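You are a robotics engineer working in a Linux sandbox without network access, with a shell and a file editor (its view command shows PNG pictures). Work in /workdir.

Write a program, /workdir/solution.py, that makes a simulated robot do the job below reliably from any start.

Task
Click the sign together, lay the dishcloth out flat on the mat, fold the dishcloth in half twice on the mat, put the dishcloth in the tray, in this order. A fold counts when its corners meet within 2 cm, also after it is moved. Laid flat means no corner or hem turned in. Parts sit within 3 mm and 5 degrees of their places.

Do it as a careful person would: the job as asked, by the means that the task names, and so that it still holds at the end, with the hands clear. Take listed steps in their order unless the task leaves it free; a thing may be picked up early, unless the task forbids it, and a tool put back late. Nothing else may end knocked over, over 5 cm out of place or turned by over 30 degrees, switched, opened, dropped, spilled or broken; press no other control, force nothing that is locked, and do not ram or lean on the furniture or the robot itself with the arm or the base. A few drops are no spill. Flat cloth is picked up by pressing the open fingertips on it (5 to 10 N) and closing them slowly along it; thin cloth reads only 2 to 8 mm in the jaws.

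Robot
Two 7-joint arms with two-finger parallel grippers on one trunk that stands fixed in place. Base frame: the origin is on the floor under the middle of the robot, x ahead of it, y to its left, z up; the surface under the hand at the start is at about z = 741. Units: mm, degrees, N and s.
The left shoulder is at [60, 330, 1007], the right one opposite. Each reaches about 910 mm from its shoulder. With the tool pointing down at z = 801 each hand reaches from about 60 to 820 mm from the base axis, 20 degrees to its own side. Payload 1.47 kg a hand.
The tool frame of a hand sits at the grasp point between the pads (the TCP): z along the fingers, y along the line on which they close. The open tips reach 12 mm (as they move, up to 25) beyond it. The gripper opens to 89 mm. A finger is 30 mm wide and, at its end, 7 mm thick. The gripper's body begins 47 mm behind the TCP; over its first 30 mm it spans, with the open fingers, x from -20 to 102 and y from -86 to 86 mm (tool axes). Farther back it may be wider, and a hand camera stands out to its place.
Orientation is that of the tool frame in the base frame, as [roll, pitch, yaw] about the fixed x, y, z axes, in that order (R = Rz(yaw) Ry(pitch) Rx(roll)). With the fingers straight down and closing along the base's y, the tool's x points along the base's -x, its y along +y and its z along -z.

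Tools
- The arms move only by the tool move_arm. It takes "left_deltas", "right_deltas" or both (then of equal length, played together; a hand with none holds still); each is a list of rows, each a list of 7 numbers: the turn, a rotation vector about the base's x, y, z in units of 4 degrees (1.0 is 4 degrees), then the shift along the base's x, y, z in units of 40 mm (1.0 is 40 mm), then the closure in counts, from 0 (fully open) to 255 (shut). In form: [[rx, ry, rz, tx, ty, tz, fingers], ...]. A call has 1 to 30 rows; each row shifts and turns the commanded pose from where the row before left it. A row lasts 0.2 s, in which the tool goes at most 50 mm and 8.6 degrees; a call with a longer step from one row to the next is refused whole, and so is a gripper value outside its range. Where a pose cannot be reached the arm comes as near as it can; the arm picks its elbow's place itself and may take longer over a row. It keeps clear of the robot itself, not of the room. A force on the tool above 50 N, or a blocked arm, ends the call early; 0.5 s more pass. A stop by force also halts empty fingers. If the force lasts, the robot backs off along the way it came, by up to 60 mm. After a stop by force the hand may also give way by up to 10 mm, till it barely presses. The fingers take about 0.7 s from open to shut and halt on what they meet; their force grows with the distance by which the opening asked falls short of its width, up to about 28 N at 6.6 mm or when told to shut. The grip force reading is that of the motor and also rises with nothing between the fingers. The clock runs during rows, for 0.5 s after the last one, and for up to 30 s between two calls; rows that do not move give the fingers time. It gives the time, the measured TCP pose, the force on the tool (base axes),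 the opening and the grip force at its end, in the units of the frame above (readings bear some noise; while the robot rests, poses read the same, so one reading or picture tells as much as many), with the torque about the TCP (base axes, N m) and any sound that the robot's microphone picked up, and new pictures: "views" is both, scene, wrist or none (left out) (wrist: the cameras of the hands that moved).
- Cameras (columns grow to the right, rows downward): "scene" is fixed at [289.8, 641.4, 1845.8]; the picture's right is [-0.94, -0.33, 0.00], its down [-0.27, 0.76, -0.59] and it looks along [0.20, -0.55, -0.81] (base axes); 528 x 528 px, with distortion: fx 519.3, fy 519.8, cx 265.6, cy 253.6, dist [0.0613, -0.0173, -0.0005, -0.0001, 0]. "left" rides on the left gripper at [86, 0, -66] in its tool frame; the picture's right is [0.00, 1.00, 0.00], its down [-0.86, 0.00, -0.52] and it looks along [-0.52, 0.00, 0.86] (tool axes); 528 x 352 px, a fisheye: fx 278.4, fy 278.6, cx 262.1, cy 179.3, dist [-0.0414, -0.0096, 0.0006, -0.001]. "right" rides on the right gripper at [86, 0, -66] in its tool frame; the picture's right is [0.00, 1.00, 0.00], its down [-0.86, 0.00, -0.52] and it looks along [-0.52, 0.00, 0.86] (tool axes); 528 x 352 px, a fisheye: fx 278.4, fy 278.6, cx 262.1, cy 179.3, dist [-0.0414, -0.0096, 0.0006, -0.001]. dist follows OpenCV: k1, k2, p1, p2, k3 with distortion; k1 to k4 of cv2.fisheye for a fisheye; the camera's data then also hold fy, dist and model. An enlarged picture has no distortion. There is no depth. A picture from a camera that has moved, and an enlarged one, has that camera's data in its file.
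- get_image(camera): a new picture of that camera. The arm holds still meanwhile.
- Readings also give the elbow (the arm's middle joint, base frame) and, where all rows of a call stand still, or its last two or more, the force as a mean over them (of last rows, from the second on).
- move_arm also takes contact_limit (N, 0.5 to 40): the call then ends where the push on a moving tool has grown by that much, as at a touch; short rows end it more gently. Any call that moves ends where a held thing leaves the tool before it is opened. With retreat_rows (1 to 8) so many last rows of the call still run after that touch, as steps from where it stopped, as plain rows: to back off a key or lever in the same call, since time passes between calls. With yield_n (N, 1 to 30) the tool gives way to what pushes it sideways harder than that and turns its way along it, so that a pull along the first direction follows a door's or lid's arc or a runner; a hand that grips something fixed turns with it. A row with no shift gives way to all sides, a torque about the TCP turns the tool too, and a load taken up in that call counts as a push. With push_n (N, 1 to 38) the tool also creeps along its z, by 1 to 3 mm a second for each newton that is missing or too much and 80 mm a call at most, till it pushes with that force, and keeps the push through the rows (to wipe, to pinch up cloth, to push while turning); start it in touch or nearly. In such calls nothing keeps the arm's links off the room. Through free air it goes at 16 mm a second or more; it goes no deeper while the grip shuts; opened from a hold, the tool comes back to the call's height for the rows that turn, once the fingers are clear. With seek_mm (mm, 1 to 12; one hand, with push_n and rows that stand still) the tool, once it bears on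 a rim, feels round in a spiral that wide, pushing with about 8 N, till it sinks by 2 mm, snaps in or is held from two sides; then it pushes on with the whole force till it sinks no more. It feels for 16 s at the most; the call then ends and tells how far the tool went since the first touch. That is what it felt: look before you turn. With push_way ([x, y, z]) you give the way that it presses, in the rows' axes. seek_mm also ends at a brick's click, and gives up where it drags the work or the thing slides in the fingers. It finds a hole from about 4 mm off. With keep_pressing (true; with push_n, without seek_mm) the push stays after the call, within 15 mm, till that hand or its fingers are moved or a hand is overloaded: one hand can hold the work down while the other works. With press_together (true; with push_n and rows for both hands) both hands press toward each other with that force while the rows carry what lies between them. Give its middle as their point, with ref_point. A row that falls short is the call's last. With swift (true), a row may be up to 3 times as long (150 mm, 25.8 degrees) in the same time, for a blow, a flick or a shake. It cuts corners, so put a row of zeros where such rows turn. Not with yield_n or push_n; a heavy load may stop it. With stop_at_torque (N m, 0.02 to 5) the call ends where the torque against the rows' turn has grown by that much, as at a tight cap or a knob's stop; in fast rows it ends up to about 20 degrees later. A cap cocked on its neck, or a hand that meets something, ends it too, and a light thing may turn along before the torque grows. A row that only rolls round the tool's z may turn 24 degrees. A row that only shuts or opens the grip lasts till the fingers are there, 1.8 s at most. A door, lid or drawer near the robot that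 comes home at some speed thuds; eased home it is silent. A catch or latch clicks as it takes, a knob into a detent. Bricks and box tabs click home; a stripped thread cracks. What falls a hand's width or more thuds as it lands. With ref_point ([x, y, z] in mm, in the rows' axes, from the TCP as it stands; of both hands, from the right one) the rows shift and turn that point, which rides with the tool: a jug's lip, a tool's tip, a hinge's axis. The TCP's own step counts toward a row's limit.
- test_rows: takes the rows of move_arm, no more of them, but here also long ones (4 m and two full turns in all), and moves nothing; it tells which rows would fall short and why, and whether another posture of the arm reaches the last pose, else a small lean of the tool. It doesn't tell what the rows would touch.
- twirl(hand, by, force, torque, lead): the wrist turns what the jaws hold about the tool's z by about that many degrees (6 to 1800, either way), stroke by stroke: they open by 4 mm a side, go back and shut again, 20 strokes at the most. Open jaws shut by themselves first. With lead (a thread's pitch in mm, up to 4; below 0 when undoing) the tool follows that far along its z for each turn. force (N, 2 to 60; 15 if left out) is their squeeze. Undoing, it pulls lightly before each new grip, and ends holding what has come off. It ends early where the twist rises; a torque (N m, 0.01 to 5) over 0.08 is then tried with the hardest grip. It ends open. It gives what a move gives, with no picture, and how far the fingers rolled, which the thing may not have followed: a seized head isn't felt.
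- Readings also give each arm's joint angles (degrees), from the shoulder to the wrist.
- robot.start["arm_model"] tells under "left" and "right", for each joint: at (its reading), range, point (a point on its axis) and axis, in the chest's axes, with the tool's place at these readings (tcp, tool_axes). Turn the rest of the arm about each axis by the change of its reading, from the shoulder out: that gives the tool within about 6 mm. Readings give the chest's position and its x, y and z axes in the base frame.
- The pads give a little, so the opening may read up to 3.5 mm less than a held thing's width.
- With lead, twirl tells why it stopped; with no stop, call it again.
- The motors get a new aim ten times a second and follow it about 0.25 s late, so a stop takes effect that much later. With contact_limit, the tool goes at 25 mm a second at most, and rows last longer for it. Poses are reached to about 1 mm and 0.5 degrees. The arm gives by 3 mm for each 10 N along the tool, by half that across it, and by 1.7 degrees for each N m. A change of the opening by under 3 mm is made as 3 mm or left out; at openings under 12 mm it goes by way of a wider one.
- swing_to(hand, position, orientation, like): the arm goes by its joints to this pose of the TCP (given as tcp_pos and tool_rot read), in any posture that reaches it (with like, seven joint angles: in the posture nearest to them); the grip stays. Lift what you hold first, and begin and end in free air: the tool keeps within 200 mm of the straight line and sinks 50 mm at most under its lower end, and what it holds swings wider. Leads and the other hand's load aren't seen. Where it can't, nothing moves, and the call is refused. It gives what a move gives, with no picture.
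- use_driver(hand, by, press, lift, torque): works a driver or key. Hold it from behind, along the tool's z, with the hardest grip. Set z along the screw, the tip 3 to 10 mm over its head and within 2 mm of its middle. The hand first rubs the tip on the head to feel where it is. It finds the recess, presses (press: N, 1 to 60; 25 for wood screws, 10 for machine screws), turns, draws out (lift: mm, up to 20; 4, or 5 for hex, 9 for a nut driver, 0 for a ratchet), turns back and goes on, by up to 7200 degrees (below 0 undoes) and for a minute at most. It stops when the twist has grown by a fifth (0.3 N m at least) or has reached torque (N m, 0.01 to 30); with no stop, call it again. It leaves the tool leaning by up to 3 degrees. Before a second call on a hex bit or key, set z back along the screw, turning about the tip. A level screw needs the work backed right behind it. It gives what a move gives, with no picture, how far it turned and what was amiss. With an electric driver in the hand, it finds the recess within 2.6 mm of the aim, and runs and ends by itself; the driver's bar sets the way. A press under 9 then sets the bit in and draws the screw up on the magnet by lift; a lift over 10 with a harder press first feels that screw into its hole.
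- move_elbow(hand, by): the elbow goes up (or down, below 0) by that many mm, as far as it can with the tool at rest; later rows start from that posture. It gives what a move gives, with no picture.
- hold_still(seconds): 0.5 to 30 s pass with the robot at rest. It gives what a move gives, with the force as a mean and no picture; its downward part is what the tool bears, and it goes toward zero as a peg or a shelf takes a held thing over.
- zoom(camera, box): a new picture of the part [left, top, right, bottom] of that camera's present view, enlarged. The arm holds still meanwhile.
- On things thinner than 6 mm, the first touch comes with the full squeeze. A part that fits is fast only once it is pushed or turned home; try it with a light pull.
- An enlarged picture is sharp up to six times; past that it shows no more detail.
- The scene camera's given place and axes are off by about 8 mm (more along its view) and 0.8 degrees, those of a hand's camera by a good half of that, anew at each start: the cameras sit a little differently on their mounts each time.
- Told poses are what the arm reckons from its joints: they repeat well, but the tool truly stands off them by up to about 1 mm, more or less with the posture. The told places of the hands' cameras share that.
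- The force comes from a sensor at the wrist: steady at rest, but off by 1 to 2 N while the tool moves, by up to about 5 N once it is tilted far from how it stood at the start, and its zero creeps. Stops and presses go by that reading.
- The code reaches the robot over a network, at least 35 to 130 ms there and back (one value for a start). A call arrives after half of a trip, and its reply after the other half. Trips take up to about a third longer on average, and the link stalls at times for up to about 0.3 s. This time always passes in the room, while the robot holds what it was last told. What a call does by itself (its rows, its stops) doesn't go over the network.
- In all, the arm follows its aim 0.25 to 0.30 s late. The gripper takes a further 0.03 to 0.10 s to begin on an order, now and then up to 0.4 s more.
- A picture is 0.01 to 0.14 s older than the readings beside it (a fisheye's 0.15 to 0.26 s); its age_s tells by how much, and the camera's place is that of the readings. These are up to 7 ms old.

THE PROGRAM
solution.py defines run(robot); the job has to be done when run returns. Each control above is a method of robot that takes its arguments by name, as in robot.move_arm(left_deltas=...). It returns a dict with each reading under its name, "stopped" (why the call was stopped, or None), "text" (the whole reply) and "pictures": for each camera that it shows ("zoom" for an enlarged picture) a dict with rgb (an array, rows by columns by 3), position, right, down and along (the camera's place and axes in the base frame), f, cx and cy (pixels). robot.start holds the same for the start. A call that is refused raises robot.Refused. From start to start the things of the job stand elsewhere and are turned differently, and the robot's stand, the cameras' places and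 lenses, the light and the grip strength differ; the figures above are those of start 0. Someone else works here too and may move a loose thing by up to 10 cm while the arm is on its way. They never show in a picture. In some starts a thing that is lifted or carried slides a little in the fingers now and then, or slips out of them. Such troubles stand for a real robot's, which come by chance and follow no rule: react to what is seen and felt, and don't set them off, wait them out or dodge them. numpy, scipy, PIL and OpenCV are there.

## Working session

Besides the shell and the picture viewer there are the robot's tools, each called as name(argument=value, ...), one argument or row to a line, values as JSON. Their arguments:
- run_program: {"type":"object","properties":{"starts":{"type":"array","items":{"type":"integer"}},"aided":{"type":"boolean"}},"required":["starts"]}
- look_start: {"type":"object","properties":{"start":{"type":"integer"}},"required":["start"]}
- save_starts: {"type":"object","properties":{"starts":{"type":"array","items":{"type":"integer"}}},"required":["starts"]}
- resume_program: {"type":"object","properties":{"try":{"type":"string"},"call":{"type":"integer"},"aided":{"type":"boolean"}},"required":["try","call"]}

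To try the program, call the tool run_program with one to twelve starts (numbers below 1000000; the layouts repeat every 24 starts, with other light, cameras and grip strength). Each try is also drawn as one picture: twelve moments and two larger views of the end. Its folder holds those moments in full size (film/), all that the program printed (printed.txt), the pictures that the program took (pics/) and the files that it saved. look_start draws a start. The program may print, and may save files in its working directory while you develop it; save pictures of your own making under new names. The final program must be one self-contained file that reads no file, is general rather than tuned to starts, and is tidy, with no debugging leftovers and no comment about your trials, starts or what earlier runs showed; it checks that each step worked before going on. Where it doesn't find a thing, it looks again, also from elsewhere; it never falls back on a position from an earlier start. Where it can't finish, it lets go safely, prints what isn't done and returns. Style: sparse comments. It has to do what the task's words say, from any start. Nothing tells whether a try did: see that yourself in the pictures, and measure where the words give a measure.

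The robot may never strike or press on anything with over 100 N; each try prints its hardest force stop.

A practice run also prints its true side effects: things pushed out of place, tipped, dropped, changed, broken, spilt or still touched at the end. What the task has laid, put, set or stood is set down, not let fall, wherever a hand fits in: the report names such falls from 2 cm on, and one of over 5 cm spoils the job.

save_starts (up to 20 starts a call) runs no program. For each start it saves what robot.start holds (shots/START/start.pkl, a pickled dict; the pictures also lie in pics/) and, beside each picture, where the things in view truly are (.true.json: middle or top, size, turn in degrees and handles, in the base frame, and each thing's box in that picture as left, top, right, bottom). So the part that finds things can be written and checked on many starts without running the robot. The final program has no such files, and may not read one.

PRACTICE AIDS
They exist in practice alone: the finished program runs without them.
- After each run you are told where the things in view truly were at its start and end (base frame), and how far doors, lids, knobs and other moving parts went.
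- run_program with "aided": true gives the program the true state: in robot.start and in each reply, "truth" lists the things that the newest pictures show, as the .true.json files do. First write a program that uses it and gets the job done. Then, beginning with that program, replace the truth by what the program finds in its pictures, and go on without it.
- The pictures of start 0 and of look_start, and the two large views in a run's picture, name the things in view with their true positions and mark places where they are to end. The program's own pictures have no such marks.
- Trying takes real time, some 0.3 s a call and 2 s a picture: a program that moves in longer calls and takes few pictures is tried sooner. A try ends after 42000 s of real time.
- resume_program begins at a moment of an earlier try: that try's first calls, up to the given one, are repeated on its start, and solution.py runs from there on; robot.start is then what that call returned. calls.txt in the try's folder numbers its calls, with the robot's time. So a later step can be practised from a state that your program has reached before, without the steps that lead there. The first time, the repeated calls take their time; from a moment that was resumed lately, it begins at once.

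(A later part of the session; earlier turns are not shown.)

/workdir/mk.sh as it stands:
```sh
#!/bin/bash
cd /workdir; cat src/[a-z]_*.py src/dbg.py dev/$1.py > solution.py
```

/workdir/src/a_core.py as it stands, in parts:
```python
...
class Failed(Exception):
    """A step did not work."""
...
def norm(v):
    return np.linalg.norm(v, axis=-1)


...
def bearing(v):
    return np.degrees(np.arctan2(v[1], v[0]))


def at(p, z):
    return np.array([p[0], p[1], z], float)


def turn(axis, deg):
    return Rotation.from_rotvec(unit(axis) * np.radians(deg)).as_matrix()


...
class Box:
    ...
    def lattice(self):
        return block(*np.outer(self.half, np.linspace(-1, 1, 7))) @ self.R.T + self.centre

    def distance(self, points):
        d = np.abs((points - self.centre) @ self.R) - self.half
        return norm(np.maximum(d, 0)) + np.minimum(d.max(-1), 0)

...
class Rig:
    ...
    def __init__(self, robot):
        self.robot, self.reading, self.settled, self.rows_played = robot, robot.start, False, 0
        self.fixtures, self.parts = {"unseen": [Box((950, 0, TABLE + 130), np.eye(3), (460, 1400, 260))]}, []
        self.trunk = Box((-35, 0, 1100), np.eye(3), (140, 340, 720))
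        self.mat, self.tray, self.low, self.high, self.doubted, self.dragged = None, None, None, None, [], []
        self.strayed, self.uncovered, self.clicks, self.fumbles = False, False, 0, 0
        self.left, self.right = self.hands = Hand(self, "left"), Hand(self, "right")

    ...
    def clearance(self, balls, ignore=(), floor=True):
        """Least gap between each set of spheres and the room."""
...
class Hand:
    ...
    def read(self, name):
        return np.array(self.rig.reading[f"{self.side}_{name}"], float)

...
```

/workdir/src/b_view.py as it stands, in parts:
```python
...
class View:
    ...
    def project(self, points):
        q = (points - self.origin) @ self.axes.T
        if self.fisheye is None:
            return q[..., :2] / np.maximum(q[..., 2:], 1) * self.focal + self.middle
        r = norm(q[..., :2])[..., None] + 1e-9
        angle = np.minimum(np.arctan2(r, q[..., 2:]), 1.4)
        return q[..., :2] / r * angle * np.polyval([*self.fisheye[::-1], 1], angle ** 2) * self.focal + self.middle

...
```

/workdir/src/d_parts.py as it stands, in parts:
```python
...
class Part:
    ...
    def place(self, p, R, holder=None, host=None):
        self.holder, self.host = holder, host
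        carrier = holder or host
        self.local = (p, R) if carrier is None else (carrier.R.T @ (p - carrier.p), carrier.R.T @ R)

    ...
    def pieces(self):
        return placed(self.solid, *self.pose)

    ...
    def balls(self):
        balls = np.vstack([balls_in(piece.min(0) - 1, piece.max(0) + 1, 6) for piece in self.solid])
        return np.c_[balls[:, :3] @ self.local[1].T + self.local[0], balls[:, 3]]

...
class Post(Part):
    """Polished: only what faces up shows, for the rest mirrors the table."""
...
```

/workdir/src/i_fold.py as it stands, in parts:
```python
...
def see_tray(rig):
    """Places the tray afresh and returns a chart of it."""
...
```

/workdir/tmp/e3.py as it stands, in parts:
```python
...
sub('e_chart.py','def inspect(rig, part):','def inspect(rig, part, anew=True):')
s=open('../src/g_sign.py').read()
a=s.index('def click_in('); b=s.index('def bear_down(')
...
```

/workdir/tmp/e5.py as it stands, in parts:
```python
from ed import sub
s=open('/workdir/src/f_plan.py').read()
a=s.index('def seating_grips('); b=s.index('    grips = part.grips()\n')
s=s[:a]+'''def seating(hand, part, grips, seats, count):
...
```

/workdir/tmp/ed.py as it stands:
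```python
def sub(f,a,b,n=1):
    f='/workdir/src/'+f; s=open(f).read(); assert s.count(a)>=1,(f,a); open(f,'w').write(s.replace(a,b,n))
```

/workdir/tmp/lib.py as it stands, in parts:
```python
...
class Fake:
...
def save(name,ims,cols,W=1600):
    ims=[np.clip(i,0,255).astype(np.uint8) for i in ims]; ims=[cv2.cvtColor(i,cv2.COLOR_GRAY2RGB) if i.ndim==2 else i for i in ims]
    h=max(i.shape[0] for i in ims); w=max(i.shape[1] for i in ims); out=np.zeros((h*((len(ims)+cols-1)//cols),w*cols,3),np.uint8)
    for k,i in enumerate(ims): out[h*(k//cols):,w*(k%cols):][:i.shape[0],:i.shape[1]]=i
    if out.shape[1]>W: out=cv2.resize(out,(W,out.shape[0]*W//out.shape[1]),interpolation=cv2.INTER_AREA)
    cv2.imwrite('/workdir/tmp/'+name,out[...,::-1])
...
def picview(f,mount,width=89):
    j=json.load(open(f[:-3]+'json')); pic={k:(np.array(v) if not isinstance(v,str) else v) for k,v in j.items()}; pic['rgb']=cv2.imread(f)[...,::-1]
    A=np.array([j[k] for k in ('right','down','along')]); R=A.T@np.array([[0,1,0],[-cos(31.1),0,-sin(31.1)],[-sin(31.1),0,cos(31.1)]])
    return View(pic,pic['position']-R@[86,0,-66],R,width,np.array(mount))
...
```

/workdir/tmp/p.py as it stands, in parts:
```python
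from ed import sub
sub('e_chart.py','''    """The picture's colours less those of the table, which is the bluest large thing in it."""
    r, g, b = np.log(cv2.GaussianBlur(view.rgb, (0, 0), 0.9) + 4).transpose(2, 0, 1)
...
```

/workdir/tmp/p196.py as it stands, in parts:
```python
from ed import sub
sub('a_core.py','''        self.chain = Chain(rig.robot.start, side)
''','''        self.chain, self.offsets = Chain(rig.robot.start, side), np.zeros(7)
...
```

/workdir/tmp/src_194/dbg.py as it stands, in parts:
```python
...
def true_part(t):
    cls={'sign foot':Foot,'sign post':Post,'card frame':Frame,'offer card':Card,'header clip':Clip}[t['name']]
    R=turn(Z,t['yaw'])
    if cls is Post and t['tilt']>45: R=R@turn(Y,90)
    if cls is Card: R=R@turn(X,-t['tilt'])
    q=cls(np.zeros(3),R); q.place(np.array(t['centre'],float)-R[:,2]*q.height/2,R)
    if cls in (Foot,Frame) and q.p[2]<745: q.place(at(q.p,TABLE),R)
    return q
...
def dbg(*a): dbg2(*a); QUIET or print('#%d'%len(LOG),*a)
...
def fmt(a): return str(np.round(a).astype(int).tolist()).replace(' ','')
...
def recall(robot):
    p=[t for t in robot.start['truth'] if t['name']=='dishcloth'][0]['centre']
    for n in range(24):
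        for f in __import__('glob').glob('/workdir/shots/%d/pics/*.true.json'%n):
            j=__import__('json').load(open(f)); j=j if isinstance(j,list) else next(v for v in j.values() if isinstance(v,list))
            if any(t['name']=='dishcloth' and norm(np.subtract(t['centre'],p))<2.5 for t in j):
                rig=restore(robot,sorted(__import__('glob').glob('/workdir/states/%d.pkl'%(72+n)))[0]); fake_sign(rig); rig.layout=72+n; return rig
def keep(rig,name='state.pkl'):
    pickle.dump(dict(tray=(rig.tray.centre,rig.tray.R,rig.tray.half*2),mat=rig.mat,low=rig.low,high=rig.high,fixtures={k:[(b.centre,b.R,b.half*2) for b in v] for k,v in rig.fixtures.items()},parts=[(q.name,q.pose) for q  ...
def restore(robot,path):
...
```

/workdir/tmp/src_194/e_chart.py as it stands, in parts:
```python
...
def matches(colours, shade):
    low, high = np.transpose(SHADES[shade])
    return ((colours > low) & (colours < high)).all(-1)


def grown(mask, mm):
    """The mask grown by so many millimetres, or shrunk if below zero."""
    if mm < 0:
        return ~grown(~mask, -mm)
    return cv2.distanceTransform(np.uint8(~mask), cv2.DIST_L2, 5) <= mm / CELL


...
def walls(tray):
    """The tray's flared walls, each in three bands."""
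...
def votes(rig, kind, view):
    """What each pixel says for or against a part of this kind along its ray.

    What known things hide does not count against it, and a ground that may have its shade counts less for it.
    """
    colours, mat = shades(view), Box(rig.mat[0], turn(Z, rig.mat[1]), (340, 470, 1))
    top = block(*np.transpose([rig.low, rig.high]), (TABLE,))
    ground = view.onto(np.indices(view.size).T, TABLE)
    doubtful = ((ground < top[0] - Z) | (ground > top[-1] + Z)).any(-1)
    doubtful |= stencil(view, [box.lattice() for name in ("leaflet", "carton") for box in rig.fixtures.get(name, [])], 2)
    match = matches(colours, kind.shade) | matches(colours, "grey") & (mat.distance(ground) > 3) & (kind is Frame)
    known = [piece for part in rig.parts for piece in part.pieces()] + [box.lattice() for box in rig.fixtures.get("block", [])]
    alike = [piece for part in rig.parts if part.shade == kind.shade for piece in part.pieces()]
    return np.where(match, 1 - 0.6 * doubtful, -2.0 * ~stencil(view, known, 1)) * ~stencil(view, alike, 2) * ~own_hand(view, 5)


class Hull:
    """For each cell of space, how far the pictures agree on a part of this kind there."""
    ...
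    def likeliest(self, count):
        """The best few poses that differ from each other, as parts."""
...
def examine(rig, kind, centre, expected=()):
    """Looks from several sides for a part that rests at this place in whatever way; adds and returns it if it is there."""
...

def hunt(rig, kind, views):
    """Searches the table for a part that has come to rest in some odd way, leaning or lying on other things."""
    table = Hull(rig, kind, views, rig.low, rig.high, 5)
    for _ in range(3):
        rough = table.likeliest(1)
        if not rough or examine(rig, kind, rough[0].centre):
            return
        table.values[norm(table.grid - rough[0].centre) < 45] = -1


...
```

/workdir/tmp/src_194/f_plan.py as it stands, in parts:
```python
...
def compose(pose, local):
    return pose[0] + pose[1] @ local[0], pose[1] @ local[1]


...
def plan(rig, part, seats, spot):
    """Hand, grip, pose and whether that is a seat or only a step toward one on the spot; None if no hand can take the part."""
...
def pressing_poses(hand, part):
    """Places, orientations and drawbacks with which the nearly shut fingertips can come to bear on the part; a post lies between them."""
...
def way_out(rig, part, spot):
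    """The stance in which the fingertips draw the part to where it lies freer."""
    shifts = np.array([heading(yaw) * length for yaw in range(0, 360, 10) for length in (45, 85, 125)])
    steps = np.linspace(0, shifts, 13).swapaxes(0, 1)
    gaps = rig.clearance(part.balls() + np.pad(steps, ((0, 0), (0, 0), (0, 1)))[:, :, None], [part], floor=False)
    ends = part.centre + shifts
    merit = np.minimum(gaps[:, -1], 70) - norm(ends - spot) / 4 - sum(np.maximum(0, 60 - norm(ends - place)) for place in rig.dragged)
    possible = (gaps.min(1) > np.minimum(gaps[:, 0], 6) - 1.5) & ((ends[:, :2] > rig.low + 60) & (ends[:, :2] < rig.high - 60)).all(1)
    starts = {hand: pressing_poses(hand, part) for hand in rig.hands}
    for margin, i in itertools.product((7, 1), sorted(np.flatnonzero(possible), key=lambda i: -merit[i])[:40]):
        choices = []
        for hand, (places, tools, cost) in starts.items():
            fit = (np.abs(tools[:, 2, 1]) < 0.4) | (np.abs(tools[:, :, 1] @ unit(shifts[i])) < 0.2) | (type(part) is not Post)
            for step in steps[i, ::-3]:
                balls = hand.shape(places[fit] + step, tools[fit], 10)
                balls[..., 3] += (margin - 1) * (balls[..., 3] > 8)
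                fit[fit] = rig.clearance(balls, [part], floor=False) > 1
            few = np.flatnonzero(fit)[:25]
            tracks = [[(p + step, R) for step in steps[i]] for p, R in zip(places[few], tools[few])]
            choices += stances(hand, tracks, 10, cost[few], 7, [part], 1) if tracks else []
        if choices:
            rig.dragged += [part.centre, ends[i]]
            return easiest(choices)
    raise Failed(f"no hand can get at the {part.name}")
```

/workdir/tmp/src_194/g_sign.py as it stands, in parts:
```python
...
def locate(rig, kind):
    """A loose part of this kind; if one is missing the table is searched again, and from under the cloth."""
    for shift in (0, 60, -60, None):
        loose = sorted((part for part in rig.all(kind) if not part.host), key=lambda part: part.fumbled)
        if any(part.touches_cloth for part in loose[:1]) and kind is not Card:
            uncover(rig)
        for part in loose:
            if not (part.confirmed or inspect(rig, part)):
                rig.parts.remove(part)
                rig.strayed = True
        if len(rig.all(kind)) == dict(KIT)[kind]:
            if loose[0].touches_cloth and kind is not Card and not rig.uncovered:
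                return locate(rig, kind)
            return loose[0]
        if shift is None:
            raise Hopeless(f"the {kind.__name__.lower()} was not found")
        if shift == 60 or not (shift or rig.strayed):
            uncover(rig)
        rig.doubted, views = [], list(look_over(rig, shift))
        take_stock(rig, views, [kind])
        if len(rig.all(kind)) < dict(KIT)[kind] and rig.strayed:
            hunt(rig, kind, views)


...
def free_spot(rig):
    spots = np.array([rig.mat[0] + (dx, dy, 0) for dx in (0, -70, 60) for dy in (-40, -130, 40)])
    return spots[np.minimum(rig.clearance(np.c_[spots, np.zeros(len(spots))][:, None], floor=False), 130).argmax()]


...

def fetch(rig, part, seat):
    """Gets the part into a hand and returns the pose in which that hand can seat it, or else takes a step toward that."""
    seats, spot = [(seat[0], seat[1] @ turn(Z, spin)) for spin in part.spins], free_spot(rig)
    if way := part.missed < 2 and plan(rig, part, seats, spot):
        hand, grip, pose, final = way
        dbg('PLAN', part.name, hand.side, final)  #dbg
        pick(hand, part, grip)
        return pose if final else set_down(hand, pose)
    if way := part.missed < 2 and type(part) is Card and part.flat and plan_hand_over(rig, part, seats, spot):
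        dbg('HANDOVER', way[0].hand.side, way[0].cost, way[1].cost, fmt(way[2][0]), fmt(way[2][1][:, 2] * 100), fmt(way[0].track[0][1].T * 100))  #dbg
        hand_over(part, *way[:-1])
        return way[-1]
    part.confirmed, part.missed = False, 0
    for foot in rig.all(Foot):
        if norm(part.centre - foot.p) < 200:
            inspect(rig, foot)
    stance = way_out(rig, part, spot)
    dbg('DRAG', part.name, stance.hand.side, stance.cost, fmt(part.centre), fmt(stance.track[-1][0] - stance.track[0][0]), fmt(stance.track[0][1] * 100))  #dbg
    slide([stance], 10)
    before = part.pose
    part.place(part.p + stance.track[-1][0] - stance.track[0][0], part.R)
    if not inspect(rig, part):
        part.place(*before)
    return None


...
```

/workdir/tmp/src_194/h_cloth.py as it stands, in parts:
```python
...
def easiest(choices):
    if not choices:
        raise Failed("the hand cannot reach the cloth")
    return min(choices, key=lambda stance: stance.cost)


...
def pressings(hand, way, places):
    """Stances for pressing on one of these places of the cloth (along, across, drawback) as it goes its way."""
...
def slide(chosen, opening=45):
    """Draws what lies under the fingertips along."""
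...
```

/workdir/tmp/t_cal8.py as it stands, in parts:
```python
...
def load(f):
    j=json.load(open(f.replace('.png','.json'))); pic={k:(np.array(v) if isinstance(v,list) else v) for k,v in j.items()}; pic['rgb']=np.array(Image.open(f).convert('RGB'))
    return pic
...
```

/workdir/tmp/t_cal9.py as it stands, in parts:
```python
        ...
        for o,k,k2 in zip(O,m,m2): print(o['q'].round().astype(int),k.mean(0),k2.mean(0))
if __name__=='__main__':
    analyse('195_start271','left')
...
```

```bash
cd /workdir/tmp; cat > p197.py <<'P'
from ed import sub
sub('e_chart.py','''def grown(mask, mm):''','''def shaded_steel(colours):
    """Steel in a shadow is darker than the table at large, but still lighter than the table next to it."""
    table = np.float32(matches(colours, "table"))
    shadow = cv2.GaussianBlur(table * colours[..., 2], (0, 0), 6) / (cv2.GaussianBlur(table, (0, 0), 6) + 0.02)
    return matches(colours, "grey") & (colours[..., 2] > np.maximum(shadow + 0.2, -0.25))


def grown(mask, mm):''')
sub('e_chart.py','''    match = matches(colours, kind.shade) | matches(colours, "grey") & (mat.distance(ground) > 3) & (kind is Frame)
    known = [piece for part in rig.parts for piece in part.pieces()] + [box.lattice() for box in rig.fixtures.get("block", [])]
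''','''    faint = shaded_steel(colours) if kind is Post else matches(colours, "grey") & (kind is Frame)
    match = matches(colours, kind.shade) | faint & (mat.distance(ground) > 3)
    known = [piece for part in rig.parts for piece in part.pieces()]
    known += [box.lattice() for name in ("block", "tray") for box in rig.fixtures.get(name, [])]
''')
P
python3 p197.py; cd ..; cat > tmp/t273.py <<'P'
exec(open('/workdir/tmp/lib.py').read())
import os,time; os.chdir('/workdir/tmp')
def dbg2(*a): print(*a)
rig=restore(Fake(9),'/workdir/states/81.pkl')
print(rig.tray.centre,bearing(rig.tray.R[:,0]),[(q.name,fmt(q.centre)) for q in rig.parts])
T={}
for f in glob.glob('/workdir/shots/9/pics/*.true.json'):
    j=json.load(open(f)); j=j if isinstance(j,list) else next(v for v in j.values() if isinstance(v,list))
    for t in j: T[t['name']]=t
foot=rig.parts[0]; post=Post(np.array([665,-18,754.]),np.eye(3)); post.place(*post.pose,host=foot)
rig.parts=[foot,post]+[true_part(T[n]) for n in ('card frame','offer card','header clip')]
M={'left':[5.8,1.04,-1.54,.29,-.18,.16],'right':[4.31,.24,3.17,.18,-.51,.04]}
def pics(ks): return [picview(f,M[f.split('_')[-1][:-4]]) for k in ks for f in glob.glob(f'/workdir/runs/194_start273/pics/{k}_*.png')]
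for ks in ((215,218,222,227,230,233),(336,339,342,348,351,354),(384,387,390,395,398,401)):
    H=Hull(rig,Post,pics(ks),rig.low,rig.high,5); print(ks)
    for _ in range(3):
        r=H.likeliest(1)
        if not r: break
        H.values[norm(H.grid-r[0].centre)<45]=-1
q=true_part(dict(name='sign post',yaw=0,tilt=90,centre=(673,-438,749))); 
for yaw in (62,152):
    R=turn(Z,yaw)@turn(Y,90); q.place(np.array([673,-438,749])-R[:,2]*35.5,R); rig.parts.append(q)
    print(yaw,fmt(q.p),rig.clearance(q.balls(),[q],floor=False))
    seat=compose(foot.pose,(np.array([32,0,14.]),np.eye(3))); t=time.time()
    print(plan(rig,q,[(seat[0],seat[1]@turn(Z,s)) for s in q.spins],free_spot(rig)) is not None)
    try: s=way_out(rig,q,free_spot(rig)); print(s.hand.side,s.cost,s.track[0],s.track[-1][0])
    except Failed as e: print(e)
    rig.parts.pop()
P
python3 tmp/t273.py
```

```text
[ 560. -560.  772.] 0.0 [('foot', '[667,-49,752]'), ('card', '[626,85,778]'), ('clip', '[721,139,755]'), ('frame', '[617,-347,768]'), ('post', '[440,-108,750]'), ('post', '[440,-278,750]')]
(215, 218, 222, 227, 230, 233)
  hull post 0.43 [654,-54,770] [[78,42,-47],[50,4,86],[38,-91,-18]]
  hull post 0.35 [801,-71,800] [[86,-45,-23],[-46,-89,1],[-20,10,-97]]
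  hull post 0.38 [659,-423,778] [[-61,-78,13],[-79,59,-18],[6,-22,-97]]
(336, 339, 342, 348, 351, 354)
  hull post 0.39 [656,-52,765] [[-64,-20,74],[-72,-18,-67],[27,-96,-3]]
  hull post 0.32 [667,-425,772] [[99,-16,7],[-17,-94,28],[2,-29,-96]]
  hull post 0.18 [786,-182,749] [[-67,13,73],[74,7,67],[4,99,-14]]
(384, 387, 390, 395, 398, 401)
  hull post 0.44 [785,-189,748] [[29,-6,96],[-96,-7,28],[5,-100,-8]]
  hull post 0.28 [655,-53,763] [[-91,-27,31],[-26,-19,-95],[32,-94,10]]
  hull post 0.26 [699,-449,751] [[32,80,51],[39,38,-84],[-86,47,-19]]
62 [656,-469,749] -8.08190358605105
False
right 16.781877163859754 (array([ 653.48, -474.71,  783.45]), array([[ 0.23,  0.88,  0.41],
       [ 0.44, -0.47,  0.76],
       [ 0.87,  0.  , -0.5 ]])) [ 528.48 -474.71  783.45]
152 [704,-455,749] -7.787353185820699
False
FAILED no hand can get at the post < way_out <module>
no hand can get at the post
```

```bash
cd /workdir; cat > tmp/t273b.py <<'P'
s=open('/workdir/tmp/t273.py').read(); exec(s[:s.index("for ks in")])
tray0=rig.tray; print(rig.low,rig.high,{k:fmt(v[0].centre) for k,v in rig.fixtures.items()})
def test(c,yaw,shift):
    rig.tray=Box(tray0.centre-Y*shift,tray0.R,tray0.half*2); rig.fixtures['tray']=walls(rig.tray); rig.dragged=[]
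    q=Post(Z,np.eye(3)); R=turn(Z,yaw)@turn(Y,90); q.place(np.array(c)-R[:,2]*35.5,R); rig.parts.append(q)
    seat=compose(foot.pose,(np.array([32,0,14.]),np.eye(3)))
    out=[c,yaw,shift,[len(pressing_poses(h,q)[0]) for h in rig.hands]]
    if plan(rig,q,[(seat[0],seat[1]@turn(Z,s)) for s in q.spins],free_spot(rig)): out.append('PLAN')
    else:
        try: s=way_out(rig,q,free_spot(rig)); out+=[s.hand.side,round(float(s.cost)),fmt(s.track[0][0]),fmt(s.track[0][1][:,2]*100),fmt(s.track[-1][0]-s.track[0][0])]
        except Failed as e: out.append('STUCK')
    rig.parts.pop(); print(*out)
def dbg2(*a): pass
if __name__=='__main__':
  for sh in (2,20,40):
    test((673,-438,749),152,sh)
    for x in (450,560,700): test((x,-454,749),180,sh)
P
python3 tmp/t273b.py
```

```text
[ 560. -560.  772.] 0.0 [('foot', '[667,-49,752]'), ('card', '[626,85,778]'), ('clip', '[721,139,755]'), ('frame', '[617,-347,768]'), ('post', '[440,-108,750]'), ('post', '[440,-278,750]')]
[ 244.   -568.84] [978. 546.] {'leaflet': '[904,-50,873]', 'carton': '[886,-629,798]', 'tray': '[754,-560,793]', 'block': '[623,84,750]'}
(673, -438, 749) 152 2 [0, 2] STUCK
(450, -454, 749) 180 2 [0, 0] STUCK
(560, -454, 749) 180 2 [0, 0] STUCK
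(700, -454, 749) 180 2 [0, 0] STUCK
(673, -438, 749) 152 20 [0, 15] right 16 [667,-422,784] [19,-49,-85] [96,80,0]
(450, -454, 749) 180 20 [4, 6] right 16 [456,-430,771] [0,-77,-64] [-123,22,0]
(560, -454, 749) 180 20 [0, 2] right 18 [544,-430,771] [0,-77,-64] [-123,22,0]
(700, -454, 749) 180 20 [0, 4] STUCK
(673, -438, 749) 152 40 [0, 37] PLAN
(450, -454, 749) 180 40 [18, 41] PLAN
(560, -454, 749) 180 40 [0, 15] PLAN
(700, -454, 749) 180 40 [0, 23] PLAN
```

```bash
cd /workdir/tmp; cat > p198.py <<'P'
from ed import sub
sub('e_chart.py','''def hunt(rig, kind, views):
    """Searches the table for a part that has come to rest in some odd way, leaning or lying on other things."""
    table = Hull(rig, kind, views, rig.low, rig.high, 5)
    for _ in range(3):
        rough = table.likeliest(1)
        if not rough or examine(rig, kind, rough[0].centre):
            return
        table.values[norm(table.grid - rough[0].centre) < 45] = -1
''','''def hunt(rig, kind, views, searched):
    """Searches the table for a part that has come to rest in some odd way; places searched before come last."""
    table = Hull(rig, kind, views, rig.low, rig.high, 5)
    places = []
    while len(places) < 3 + len(searched) and (rough := table.likeliest(1)):
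        places.append(rough[0].centre)
        table.values[norm(table.grid - places[-1]) < 45] = -1
    for place in sorted(places, key=lambda place: sum(norm(place - former) < 25 for former in searched))[:3]:
        if examine(rig, kind, place):
            return
        searched.append(place)
''')
sub('g_sign.py','''    for shift in (0, 60, -60, None):
''','''    searched = []
    for shift in (0, 60, -60, None):
''')
sub('g_sign.py','''hunt(rig, kind, views)''','''hunt(rig, kind, views, searched)''')
sub('g_sign.py','''    stance = way_out(rig, part, spot)
''','''    stance = way_out(rig, part, spot)
    if not stance:
        return make_room(rig, part)
''')
sub('f_plan.py','''            return easiest(choices)
    raise Failed(f"no hand can get at the {part.name}")''','''            return easiest(choices)
    return None''')
sub('f_plan.py','''    """The stance in which the fingertips draw the part to where it lies freer."""''','''    """The stance in which the fingertips draw the part to where it lies freer; None if there is none."""''')
sub('g_sign.py','''def fetch(rig, part, seat):''','''def make_room(rig, part):
    """Slides the tray a little, and only once, away from a part that has got under its rim."""
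    tray = rig.tray
    if rig.tray_shifted or tray.distance(part.centre) > 20:
        raise Failed(f"no hand can get at the {part.name}")
    local = (tray.centre - part.centre) @ tray.R
    axis = (np.abs(local) - tray.half)[:2].argmax()
    way = np.linspace(at(tray.centre, 0), at(tray.centre + tray.R[:, axis] * np.sign(local[axis]) * 36, 0), 8)
    stance = easiest(pressings(rig.right, way, [(0, 0, 0)]))
    rig.tray_shifted = True
    slide([stance])
    see_tray(rig)


def fetch(rig, part, seat):''')
sub('a_core.py','''        self.strayed, self.uncovered, self.clicks, self.fumbles = False, False, 0, 0''','''        self.strayed, self.uncovered, self.tray_shifted, self.clicks, self.fumbles = False, False, False, 0, 0''')
P
python3 p198.py; cd ..; cat tmp/fv.py; python3 - <<'P'
import glob,json
fs=sorted(glob.glob('/workdir/runs/194_start268/pics/*.json'))
for f in fs[-36:]:
    j=json.load(open(f)); print(f.split('/')[-1][:-5],[round(x) for x in j['position']],end=' | ')
P
```

```text
import sys,glob,cv2,numpy as np
run,idx,out=sys.argv[1],[int(i) for i in sys.argv[2].split(',')],sys.argv[3]
ims=[]
for d in sorted(glob.glob('/workdir/runs/%s_start*'%run)):
    fs=sorted(f for f in glob.glob(d+'/pics/*.png') if 'zoom' not in f and 'scene' not in f)
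    for i in idx:
        im=cv2.imread(fs[i])[:300,64:464]; im=np.uint8(255*(im/255)**.8).copy()
        cv2.putText(im,d.split('start')[-1]+' '+fs[i].split('/')[-1][:-4],(5,18),0,.55,(255,0,255),2); ims.append(im)
while len(ims)%4: ims.append(ims[0]*0)
cv2.imwrite(out,np.vstack([np.hstack(ims[i:i+4]) for i in range(0,len(ims),4)]))
337_zoom [479, -65, 1042] | 343_zoom [711, 95, 913] | 356_zoom [666, -102, 1053] | 357_zoom [446, -68, 1070] | 358_zoom [666, -102, 1053] | 359_zoom [446, -68, 1070] | 360_zoom [666, -102, 1053] | 361_zoom [446, -68, 1070] | 390_zoom [479, -67, 1077] | 397_left [359, 282, 1132] | 402_right [359, 122, 1133] | 419_left [358, 281, 1133] | 426_right [357, 122, 1132] | 441_left [358, -68, 1133] | 447_right [357, -228, 1132] | 450_right [478, -583, 1132] | 472_left [388, -78, 1132] | 478_right [388, -237, 1132] | 491_right [537, -163, 968] | 500_right [478, -585, 1132] | 505_left [374, -18, 1133] | 510_right [373, -98, 1132] | 534_left [374, -19, 1132] | 540_right [371, -99, 1133] | 553_right [478, -586, 1131] | 559_left [374, -19, 1133] | 564_right [372, -99, 1132] | 581_left [373, -18, 1133] | 587_right [373, -99, 1133] | 602_right [477, -588, 1131] | 608_left [373, -20, 1132] | 613_right [372, -99, 1132] | 634_left [373, -18, 1132] | 640_right [372, -99, 1132] | 659_right [477, -588, 1131] | 670_right [478, -588, 1131] | 
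```

```bash
cd /workdir; rm -f tmp/a.png; python3 - <<'P'
exec(open('/workdir/tmp/lib.py').read())
ims=[]
for n,c in (('510_right',(450,-60)),('540_right',(450,-60)),('564_right',(450,-60)),('587_right',(450,-60)),('613_right',(450,-60)),('640_right',(450,-60)),('659_right',(440,-575)),('670_right',(440,-575))):
    v=picview('runs/194_start268/pics/'+n+'.png',[1.26,-2.79,-3.79,-.09,.29,.1])
    g=np.stack(np.meshgrid(c[0]-np.arange(-110,110,.7),c[1]-np.arange(-140,140,.7),[748.],indexing='ij'),-1)[:,:,0]
    ims.append(cv2.remap(v.rgb,np.float32(v.project(g)),None,cv2.INTER_CUBIC))
save('a.png',ims,4)
P
grep -h "scoop" runs/1[678]*/log.txt | awk '{print $3,$4}' | tr '\n' ';' | cut -c1-2500; grep -l "not all layers" runs/1[5-9]*/printed.txt
```

```text
7.2 4.8;3.2 3.2;8.5 5.9;3.3 3.3;6.8 4.9;6.5 3.2;8.4 6.4;4.0 3.6;7.9 6.4;4.4 4.0;8.9 4.4;6.3 3.0;6.8 5.9;3.3 3.3;8.8 6.4;3.2 3.2;7.7 6.3;3.8 3.8;6.3 5.9;3.5 3.1;7.8 5.9;3.7 3.7;10.1 9.7;3.6 3.1;8.2 6.5;3.1 2.7;6.5 5.9;3.1 3.1;6.4 6.0;3.7 3.7;7.6 5.9;3.6 3.6;9.2 9.2;7.9 7.6;7.5 6.5;5.4 2.7;6.4 4.8;8.4 5.6;8.7 6.9;3.3 3.3;8.4 6.4;3.2 2.8;7.5 6.3;6.0 2.7;8.1 6.8;3.2 3.2;8.1 5.9;4.3 3.1;8.2 6.8;7.1 3.7;6.5 5.9;6.5 1.9;not all;4.0 3.7;7.6 6.3;5.9 3.6;6.8 4.8;4.4 4.1;6.0 5.6;6.9 2.8;8.4 6.3;3.3 3.3;9.3 4.7;7.8 5.3;3.7 3.7;5.9 4.0;8.0 6.0;2.4 2.0;not all;2.4 2.4;not all;4.0 3.6;6.1 5.7;6.1 3.4;6.2 4.7;4.3 3.5;8.4 6.8;6.5 3.1;7.9 6.3;3.6 3.3;6.8 6.1;2.7 2.7;8.4 6.9;4.1 3.6;8.7 6.3;3.3 3.3;8.4 6.4;3.6 3.6;10.5 10.5;10.5 7.5;8.4 6.5;3.1 3.1;8.1 6.4;3.6 3.6;8.7 6.8;4.0 3.7;6.8 6.5;3.0 3.0;8.2 5.9;5.9 2.7;8.4 6.5;4.3 4.0;7.1 3.7;4.4 3.7;6.9 5.3;6.3 3.3;4.1 3.7;3.1 2.7;5.6 5.6;4.1 4.1;7.5 6.0;3.3 3.3;7.2 6.4;3.2 3.2;8.4 6.3;6.9 3.3;7.1 5.9;3.1 3.1;7.2 6.0;3.6 3.2;8.4 6.8;3.1 3.1;7.4 4.7;3.5 3.1;8.4 6.5;3.7 3.7;8.8 7.1;6.5 2.7;6.3 4.3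;3.6 2.6;not all;3.6 3.3;6.1 4.8;7.1 2.7;8.0 5.2;6.9 2.8;8.1 6.0;6.0 3.3;8.4 6.4;3.2 3.2;8.1 4.8;3.3 3.3;8.4 6.5;3.7 3.7;8.1 4.8;3.6 3.2;8.1 4.0;3.1 3.1;7.0 3.5;6.6 2.0;not all;3.9 3.5;5.9 5.6;6.8 2.8;7.1 6.4;4.4 3.9;7.3 4.3;2.3 2.3;not all;6.3 3.3;4.1 3.7;2.7 2.4;not all;6.1 2.7;8.4 4.3;4.3 4.1;7.5 3.6;7.2 2.4;not all;6.9 3.3;8.4 6.4;3.2 3.2;8.7 6.3;3.3 3.3;8.1 5.6;3.7 3.1;8.8 6.4;4.0 3.6;10.8 10.5;2.5 2.5;not all;2.5 2.5;not all;9.3 6.5;8.2 5.9;7.0 3.1;5.9 5.6;3.1 3.1;8.2 6.1;3.7 2.7;5.9 5.6;4.7 4.0;7.1 6.4;3.9 3.7;7.9 6.3;6.9 3.6;7.1 6.5;3.7 3.7;8.0 6.4;6.9 3.2;8.1 6.9;3.9 3.6;8.4 6.4;4.4 4.0;8.1 6.3;3.6 3.3;7.5 6.4;4.0 3.6;8.1 6.5;5.9 2.8;6.4 6.0;4.4 3.2;6.0 5.5;6.8 3.1;6.8 5.1;3.6 3.6;8.5 6.5;4.1 3.7;8.5 6.5;4.0 4.0;6.1 5.7;5.3 3.4;8.9 8.4;3.6 3.1;5.8 5.0;6.8 3.2;5.9 5.5;5.5 3.3;7.5 4.8;6.5 3.5;7.7 6.4;4.4 4.0;7.2 6.4;3.2 2.9;7.8 6.3;5.9 4.1;8.8 6.4;6.8 2.4;not all;3.5 3.5;8.8 6.8;6.8 3.5;7.6 5.9;4.0 3.6;7.5 6.0;4.5 2.8;7.4 6.2;4.3 3.5;8.4 6.8;3.1 3.1;7.6 6.1;5.2 2.7;5.9 5.6;8.1 3.1;8.7 3.5;7.2 3.2;8.0 6.1;3.1 2.7;7.9 6.5;3.1 3.1;8.4 6.8;4.4 4.0;8.2 6.2;3.9 3.5;7.3 6.4;6.7 3.1;
runs/152_start75/printed.txt
runs/152_start77/printed.txt
runs/152_start79/printed.txt
runs/152_start80/printed.txt
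runs/152_start85/printed.txt
runs/153_start75/printed.txt
runs/153_start76/printed.txt
runs/153_start78/printed.txt
runs/153_start80/printed.txt
runs/153_start94/printed.txt
runs/153_start95/printed.txt
runs/159_start76/printed.txt
runs/163_start73/printed.txt
runs/163_start90/printed.txt
runs/165_start220/printed.txt
runs/167_start76/printed.txt
runs/167_start94/printed.txt
runs/168_start76/printed.txt
runs/168_start77/printed.txt
runs/168_start79/printed.txt
runs/168_start89/printed.txt
runs/181_start249/printed.txt
runs/194_start268/printed.txt
```

View /workdir/tmp/a.png

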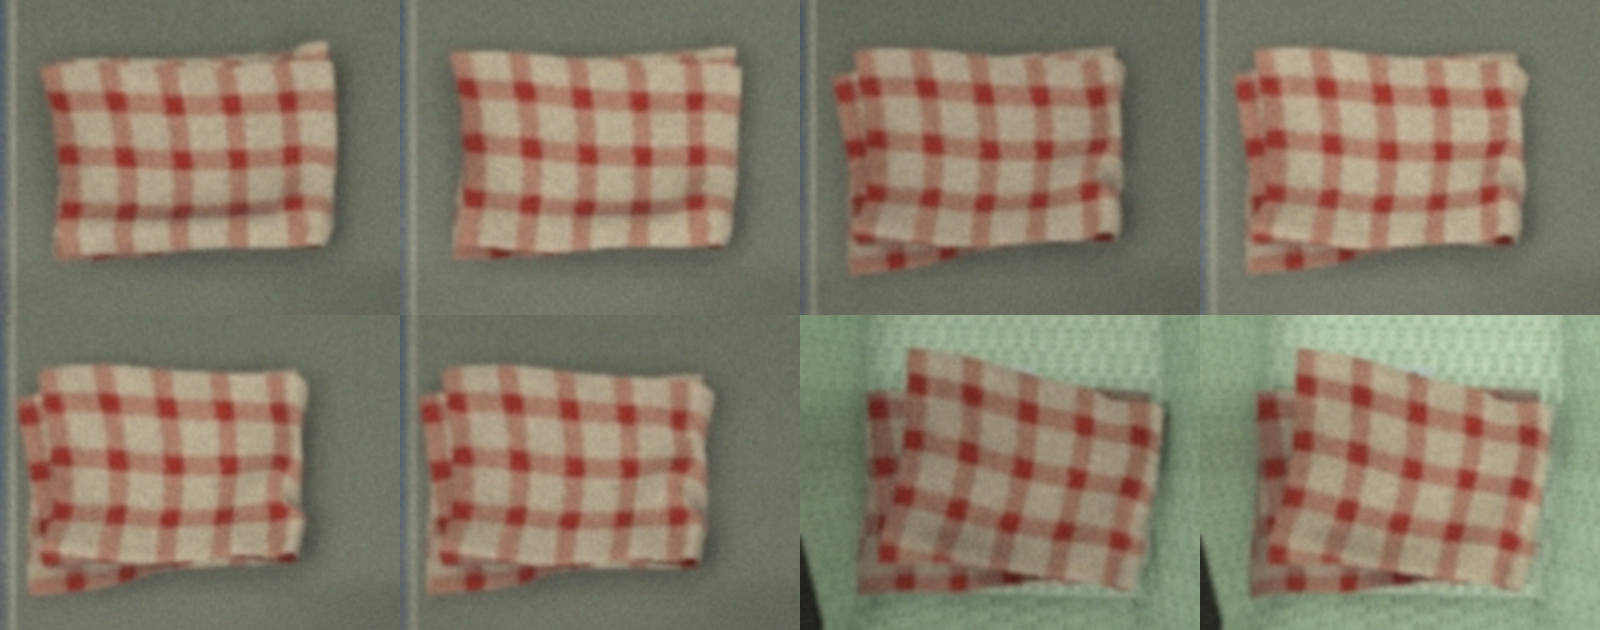

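```bash
cd /workdir; cat dev/e69.py; cat tmp/pool.py; cat tmp/c5.py
```

```text
def run(robot):
    global QUIET; c=CFG; QUIET=True
    rig=recall(robot); keep(rig); rig.left_to_do=collections.defaultdict(int,{"putting the cloth in the tray":0})
    line=[l for l in open('/workdir/dev/cfgs.txt') if l.startswith(('%d '%rig.layout,'* '))][0].split(' ',1)[1].strip(); dbg2('CFG',line)
    c.update(eval('dict(%s)'%line))
    try: do_cloth(rig)
    except (Failed,Hopeless) as why: print('FAILED',why); peek(rig,'end')
import glob,re,numpy as np,sys
rows=[]
for d in sorted(glob.glob('/workdir/runs/1[5-9]*_start*')):
    run=int(d.split('/')[-1][:3])
    if run<154: continue
    try: L=[l.split()[1:] for l in open(d+'/log.txt')]; src=open(d+'/solution.py').read()
    except OSError: continue
    g=lambda k:[w for w in L if w and w[0]==k]
    cfg=eval(re.search(r"CFG=(dict\(.*\))",src)[1])
    if g('CFG'): cfg.update(eval('dict(%s)'%''.join(g('CFG')[0][1:])))
    if cfg.get('ps',0) or cfg.get('a',70)!=70: continue
    d1=cfg['d1'] if "CFG['d1']" in src else 17
    Q=[w for w in g('quarter') if 'SPREAD' in w]; T=[w for w in g('tray') if 'SPREAD' in w]
    if len(Q)<2 or not T: continue
    it=[i for i,w in enumerate(L) if w and w[0]=='top'][-1]
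    sc=[(float(w[1]),float(w[2])) for w in L[:it] if w and w[0]=='scoop']; sp=[(float(w[1]),float(w[2])) for w in L[it:] if w and w[0]=='scoop']
    over=8*(sc[-1][1]<4.55 and 'overrun' in src)
    if g('overrun'): over=float(g('overrun')[-1][1])
    rows.append(dict(n=d.split('/')[-1].replace('start',''),d1=d1+over,nf=len(sc),w=sc[-1],sp=sp,hand=g('far')[-1][1][0],pull=int(g('top')[-1][1]),Q0=np.array(eval(Q[0][-3])),Q1=np.array(eval(Q[1][-3])),q=int(Q[1][-1]),T=np.array(eval(T[-1][-3])),t=int(T[-1][-1]),dx=cfg['dx']))
if __name__=='__main__':
  print(len(rows))
  for lo,hi in ((0,4.55),(4.55,5.3),(5.3,5.8),(5.8,6.3),(6.3,7),(7,8.5),(8.5,30)):
    R=[r for r in rows if lo<=r['w'][1]<hi and r['nf']==1]
    if R:
        v=np.array([[r['Q1'][1,1]+r['d1']-11,r['Q1'][2,1]+r['d1']-11] for r in R]); print(lo,hi,len(R),'C2v,C3v @11',v.mean(0).round(1),v.std(0).round(1),'T',sorted(r['t'] for r in R)[-8:],'retry',sum(len(r['sp'])>1 for r in R))
  for r in rows:
    if r['w'][1]>7.4 or len(r['sp'])>1 or r['t']>20: print(r['n'],r['d1'],r['nf'],r['w'],r['hand'],r['pull'],r['sp'],r['Q0'][1:].tolist(),r['Q1'][1:].tolist(),r['T'].tolist(),r['t'])
  for d1 in sorted({r['d1'] for r in rows}):
    R=[r for r in rows if r['d1']==d1 and 4.55<r['w'][1]<8.5 and r['nf']==1]
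    if R: print(d1,len(R),np.mean([r['Q1'][1:].ravel() for r in R],0).round(1),np.std([r['Q1'][1:].ravel() for r in R],0).round(1))
  for lo,hi in ((-20,-3),(-3,0),(0,3),(3,6),(6,9),(9,30)):
    R=[r for r in rows if lo<=r['Q1'][1,1]<hi]; print('C2v',lo,hi,sorted(r['t'] for r in R))
import sys,glob,numpy as np
for r in sys.argv[1:]:
  for d in sorted(glob.glob('/workdir/runs/%s_start*'%r)):
    try: L=[l.split()[1:] for l in open(d+'/log.txt')]
    except OSError: continue
    g=lambda k,n=None:[w for w in L if w and w[0]==k and (n is None or len(w)==n)]
    def t(f):
        try: return f()
        except (IndexError,ValueError,SyntaxError): return '-'
    F=lambda a:str(a).replace(' ','')
    lay=lambda k:[w for w in g(k,3) if w[2][0]=='y'][-1]
    Q=[w for w in g('quarter') if 'SPREAD' in w]; T=[w for w in g('tray') if 'SPREAD' in w]
    print(d.split('start')[-1],t(lambda:''.join(g('CFG')[0][1:]).replace('=','')),'sh',t(lambda:g('shear')[-1][1]),t(lambda:''.join(g('pinch')[-1][1:])),t(lambda:''.join([w for w in g('strip') if 'yaw' in w][-1][-2:])),t(lambda:g('far')[-1][1][0]),'p'+t(lambda:g('top')[-1][1]),'sc',' '.join('%.0f/%.0f'%(float(w[1]),float(w[2])) for w in g('scoop')),
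      'O',t(lambda:F(eval(lay('open')[1])[2])),'drag',t(lambda:int(lay('brushed')[2][1:])-int(lay('open')[2][1:])),'Q',t(lambda:F(eval(Q[0][-3])[1:])),t(lambda:Q[0][-1]),'>',t(lambda:Q[-1][-3]),t(lambda:Q[-1][-1]),'T',t(lambda:T[0][-3]),t(lambda:T[0][-1]),'ov',*[w[1] for w in g('over')],t(lambda:T[-1][-3]),t(lambda:T[-1][-1]),t(lambda:T[-1][1]))
```

```bash
cd /workdir; python3 - <<'P'
s=open('src/dbg.py').read()
s=s.replace("mounts=[h.eye.mount for h in rig.hands])","mounts=[h.eye.mount for h in rig.hands],offsets=[h.offsets for h in rig.hands],marks=[h.eye.landmark for h in rig.hands])")
s=s.replace("    return rig\ndef fake_sign","    for h,o,k in zip(rig.hands,st.get('offsets',()),st.get('marks',())): h.offsets,h.eye.landmark=o,k; h.aim_p,h.aim_R=h.p,h.R\n    return rig\ndef fake_sign")
open('src/dbg.py','w').write(s)
P
./mk.sh e70; python3 -c "import ast;ast.parse(open('solution.py').read())"; python3 tmp/t273b.py | tail -2
```

```text
[ 560. -560.  772.] 0.0 [('foot', '[667,-49,752]'), ('card', '[626,85,778]'), ('clip', '[721,139,755]'), ('frame', '[617,-347,768]'), ('post', '[440,-108,750]'), ('post', '[440,-278,750]')]
[ 244.   -568.84] [978. 546.] {'leaflet': '[904,-50,873]', 'carton': '[886,-629,798]', 'tray': '[754,-560,793]', 'block': '[623,84,750]'}Traceback (most recent call last):
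  File "/workdir/tmp/t273b.py", line 16, in <module>
    test((673,-438,749),152,sh)
    ~~~~^^^^^^^^^^^^^^^^^^^^^^^
  File "/workdir/tmp/t273b.py", line 10, in test
    try: s=way_out(rig,q,free_spot(rig)); out+=[s.hand.side,round(float(s.cost)),fmt(s.track[0][0]),fmt(s.track[0][1][:,2]*100),fmt(s.track[-1][0]-s.track[0][0])]
                                                ^^^^^^
AttributeError: 'NoneType' object has no attribute 'hand'
```

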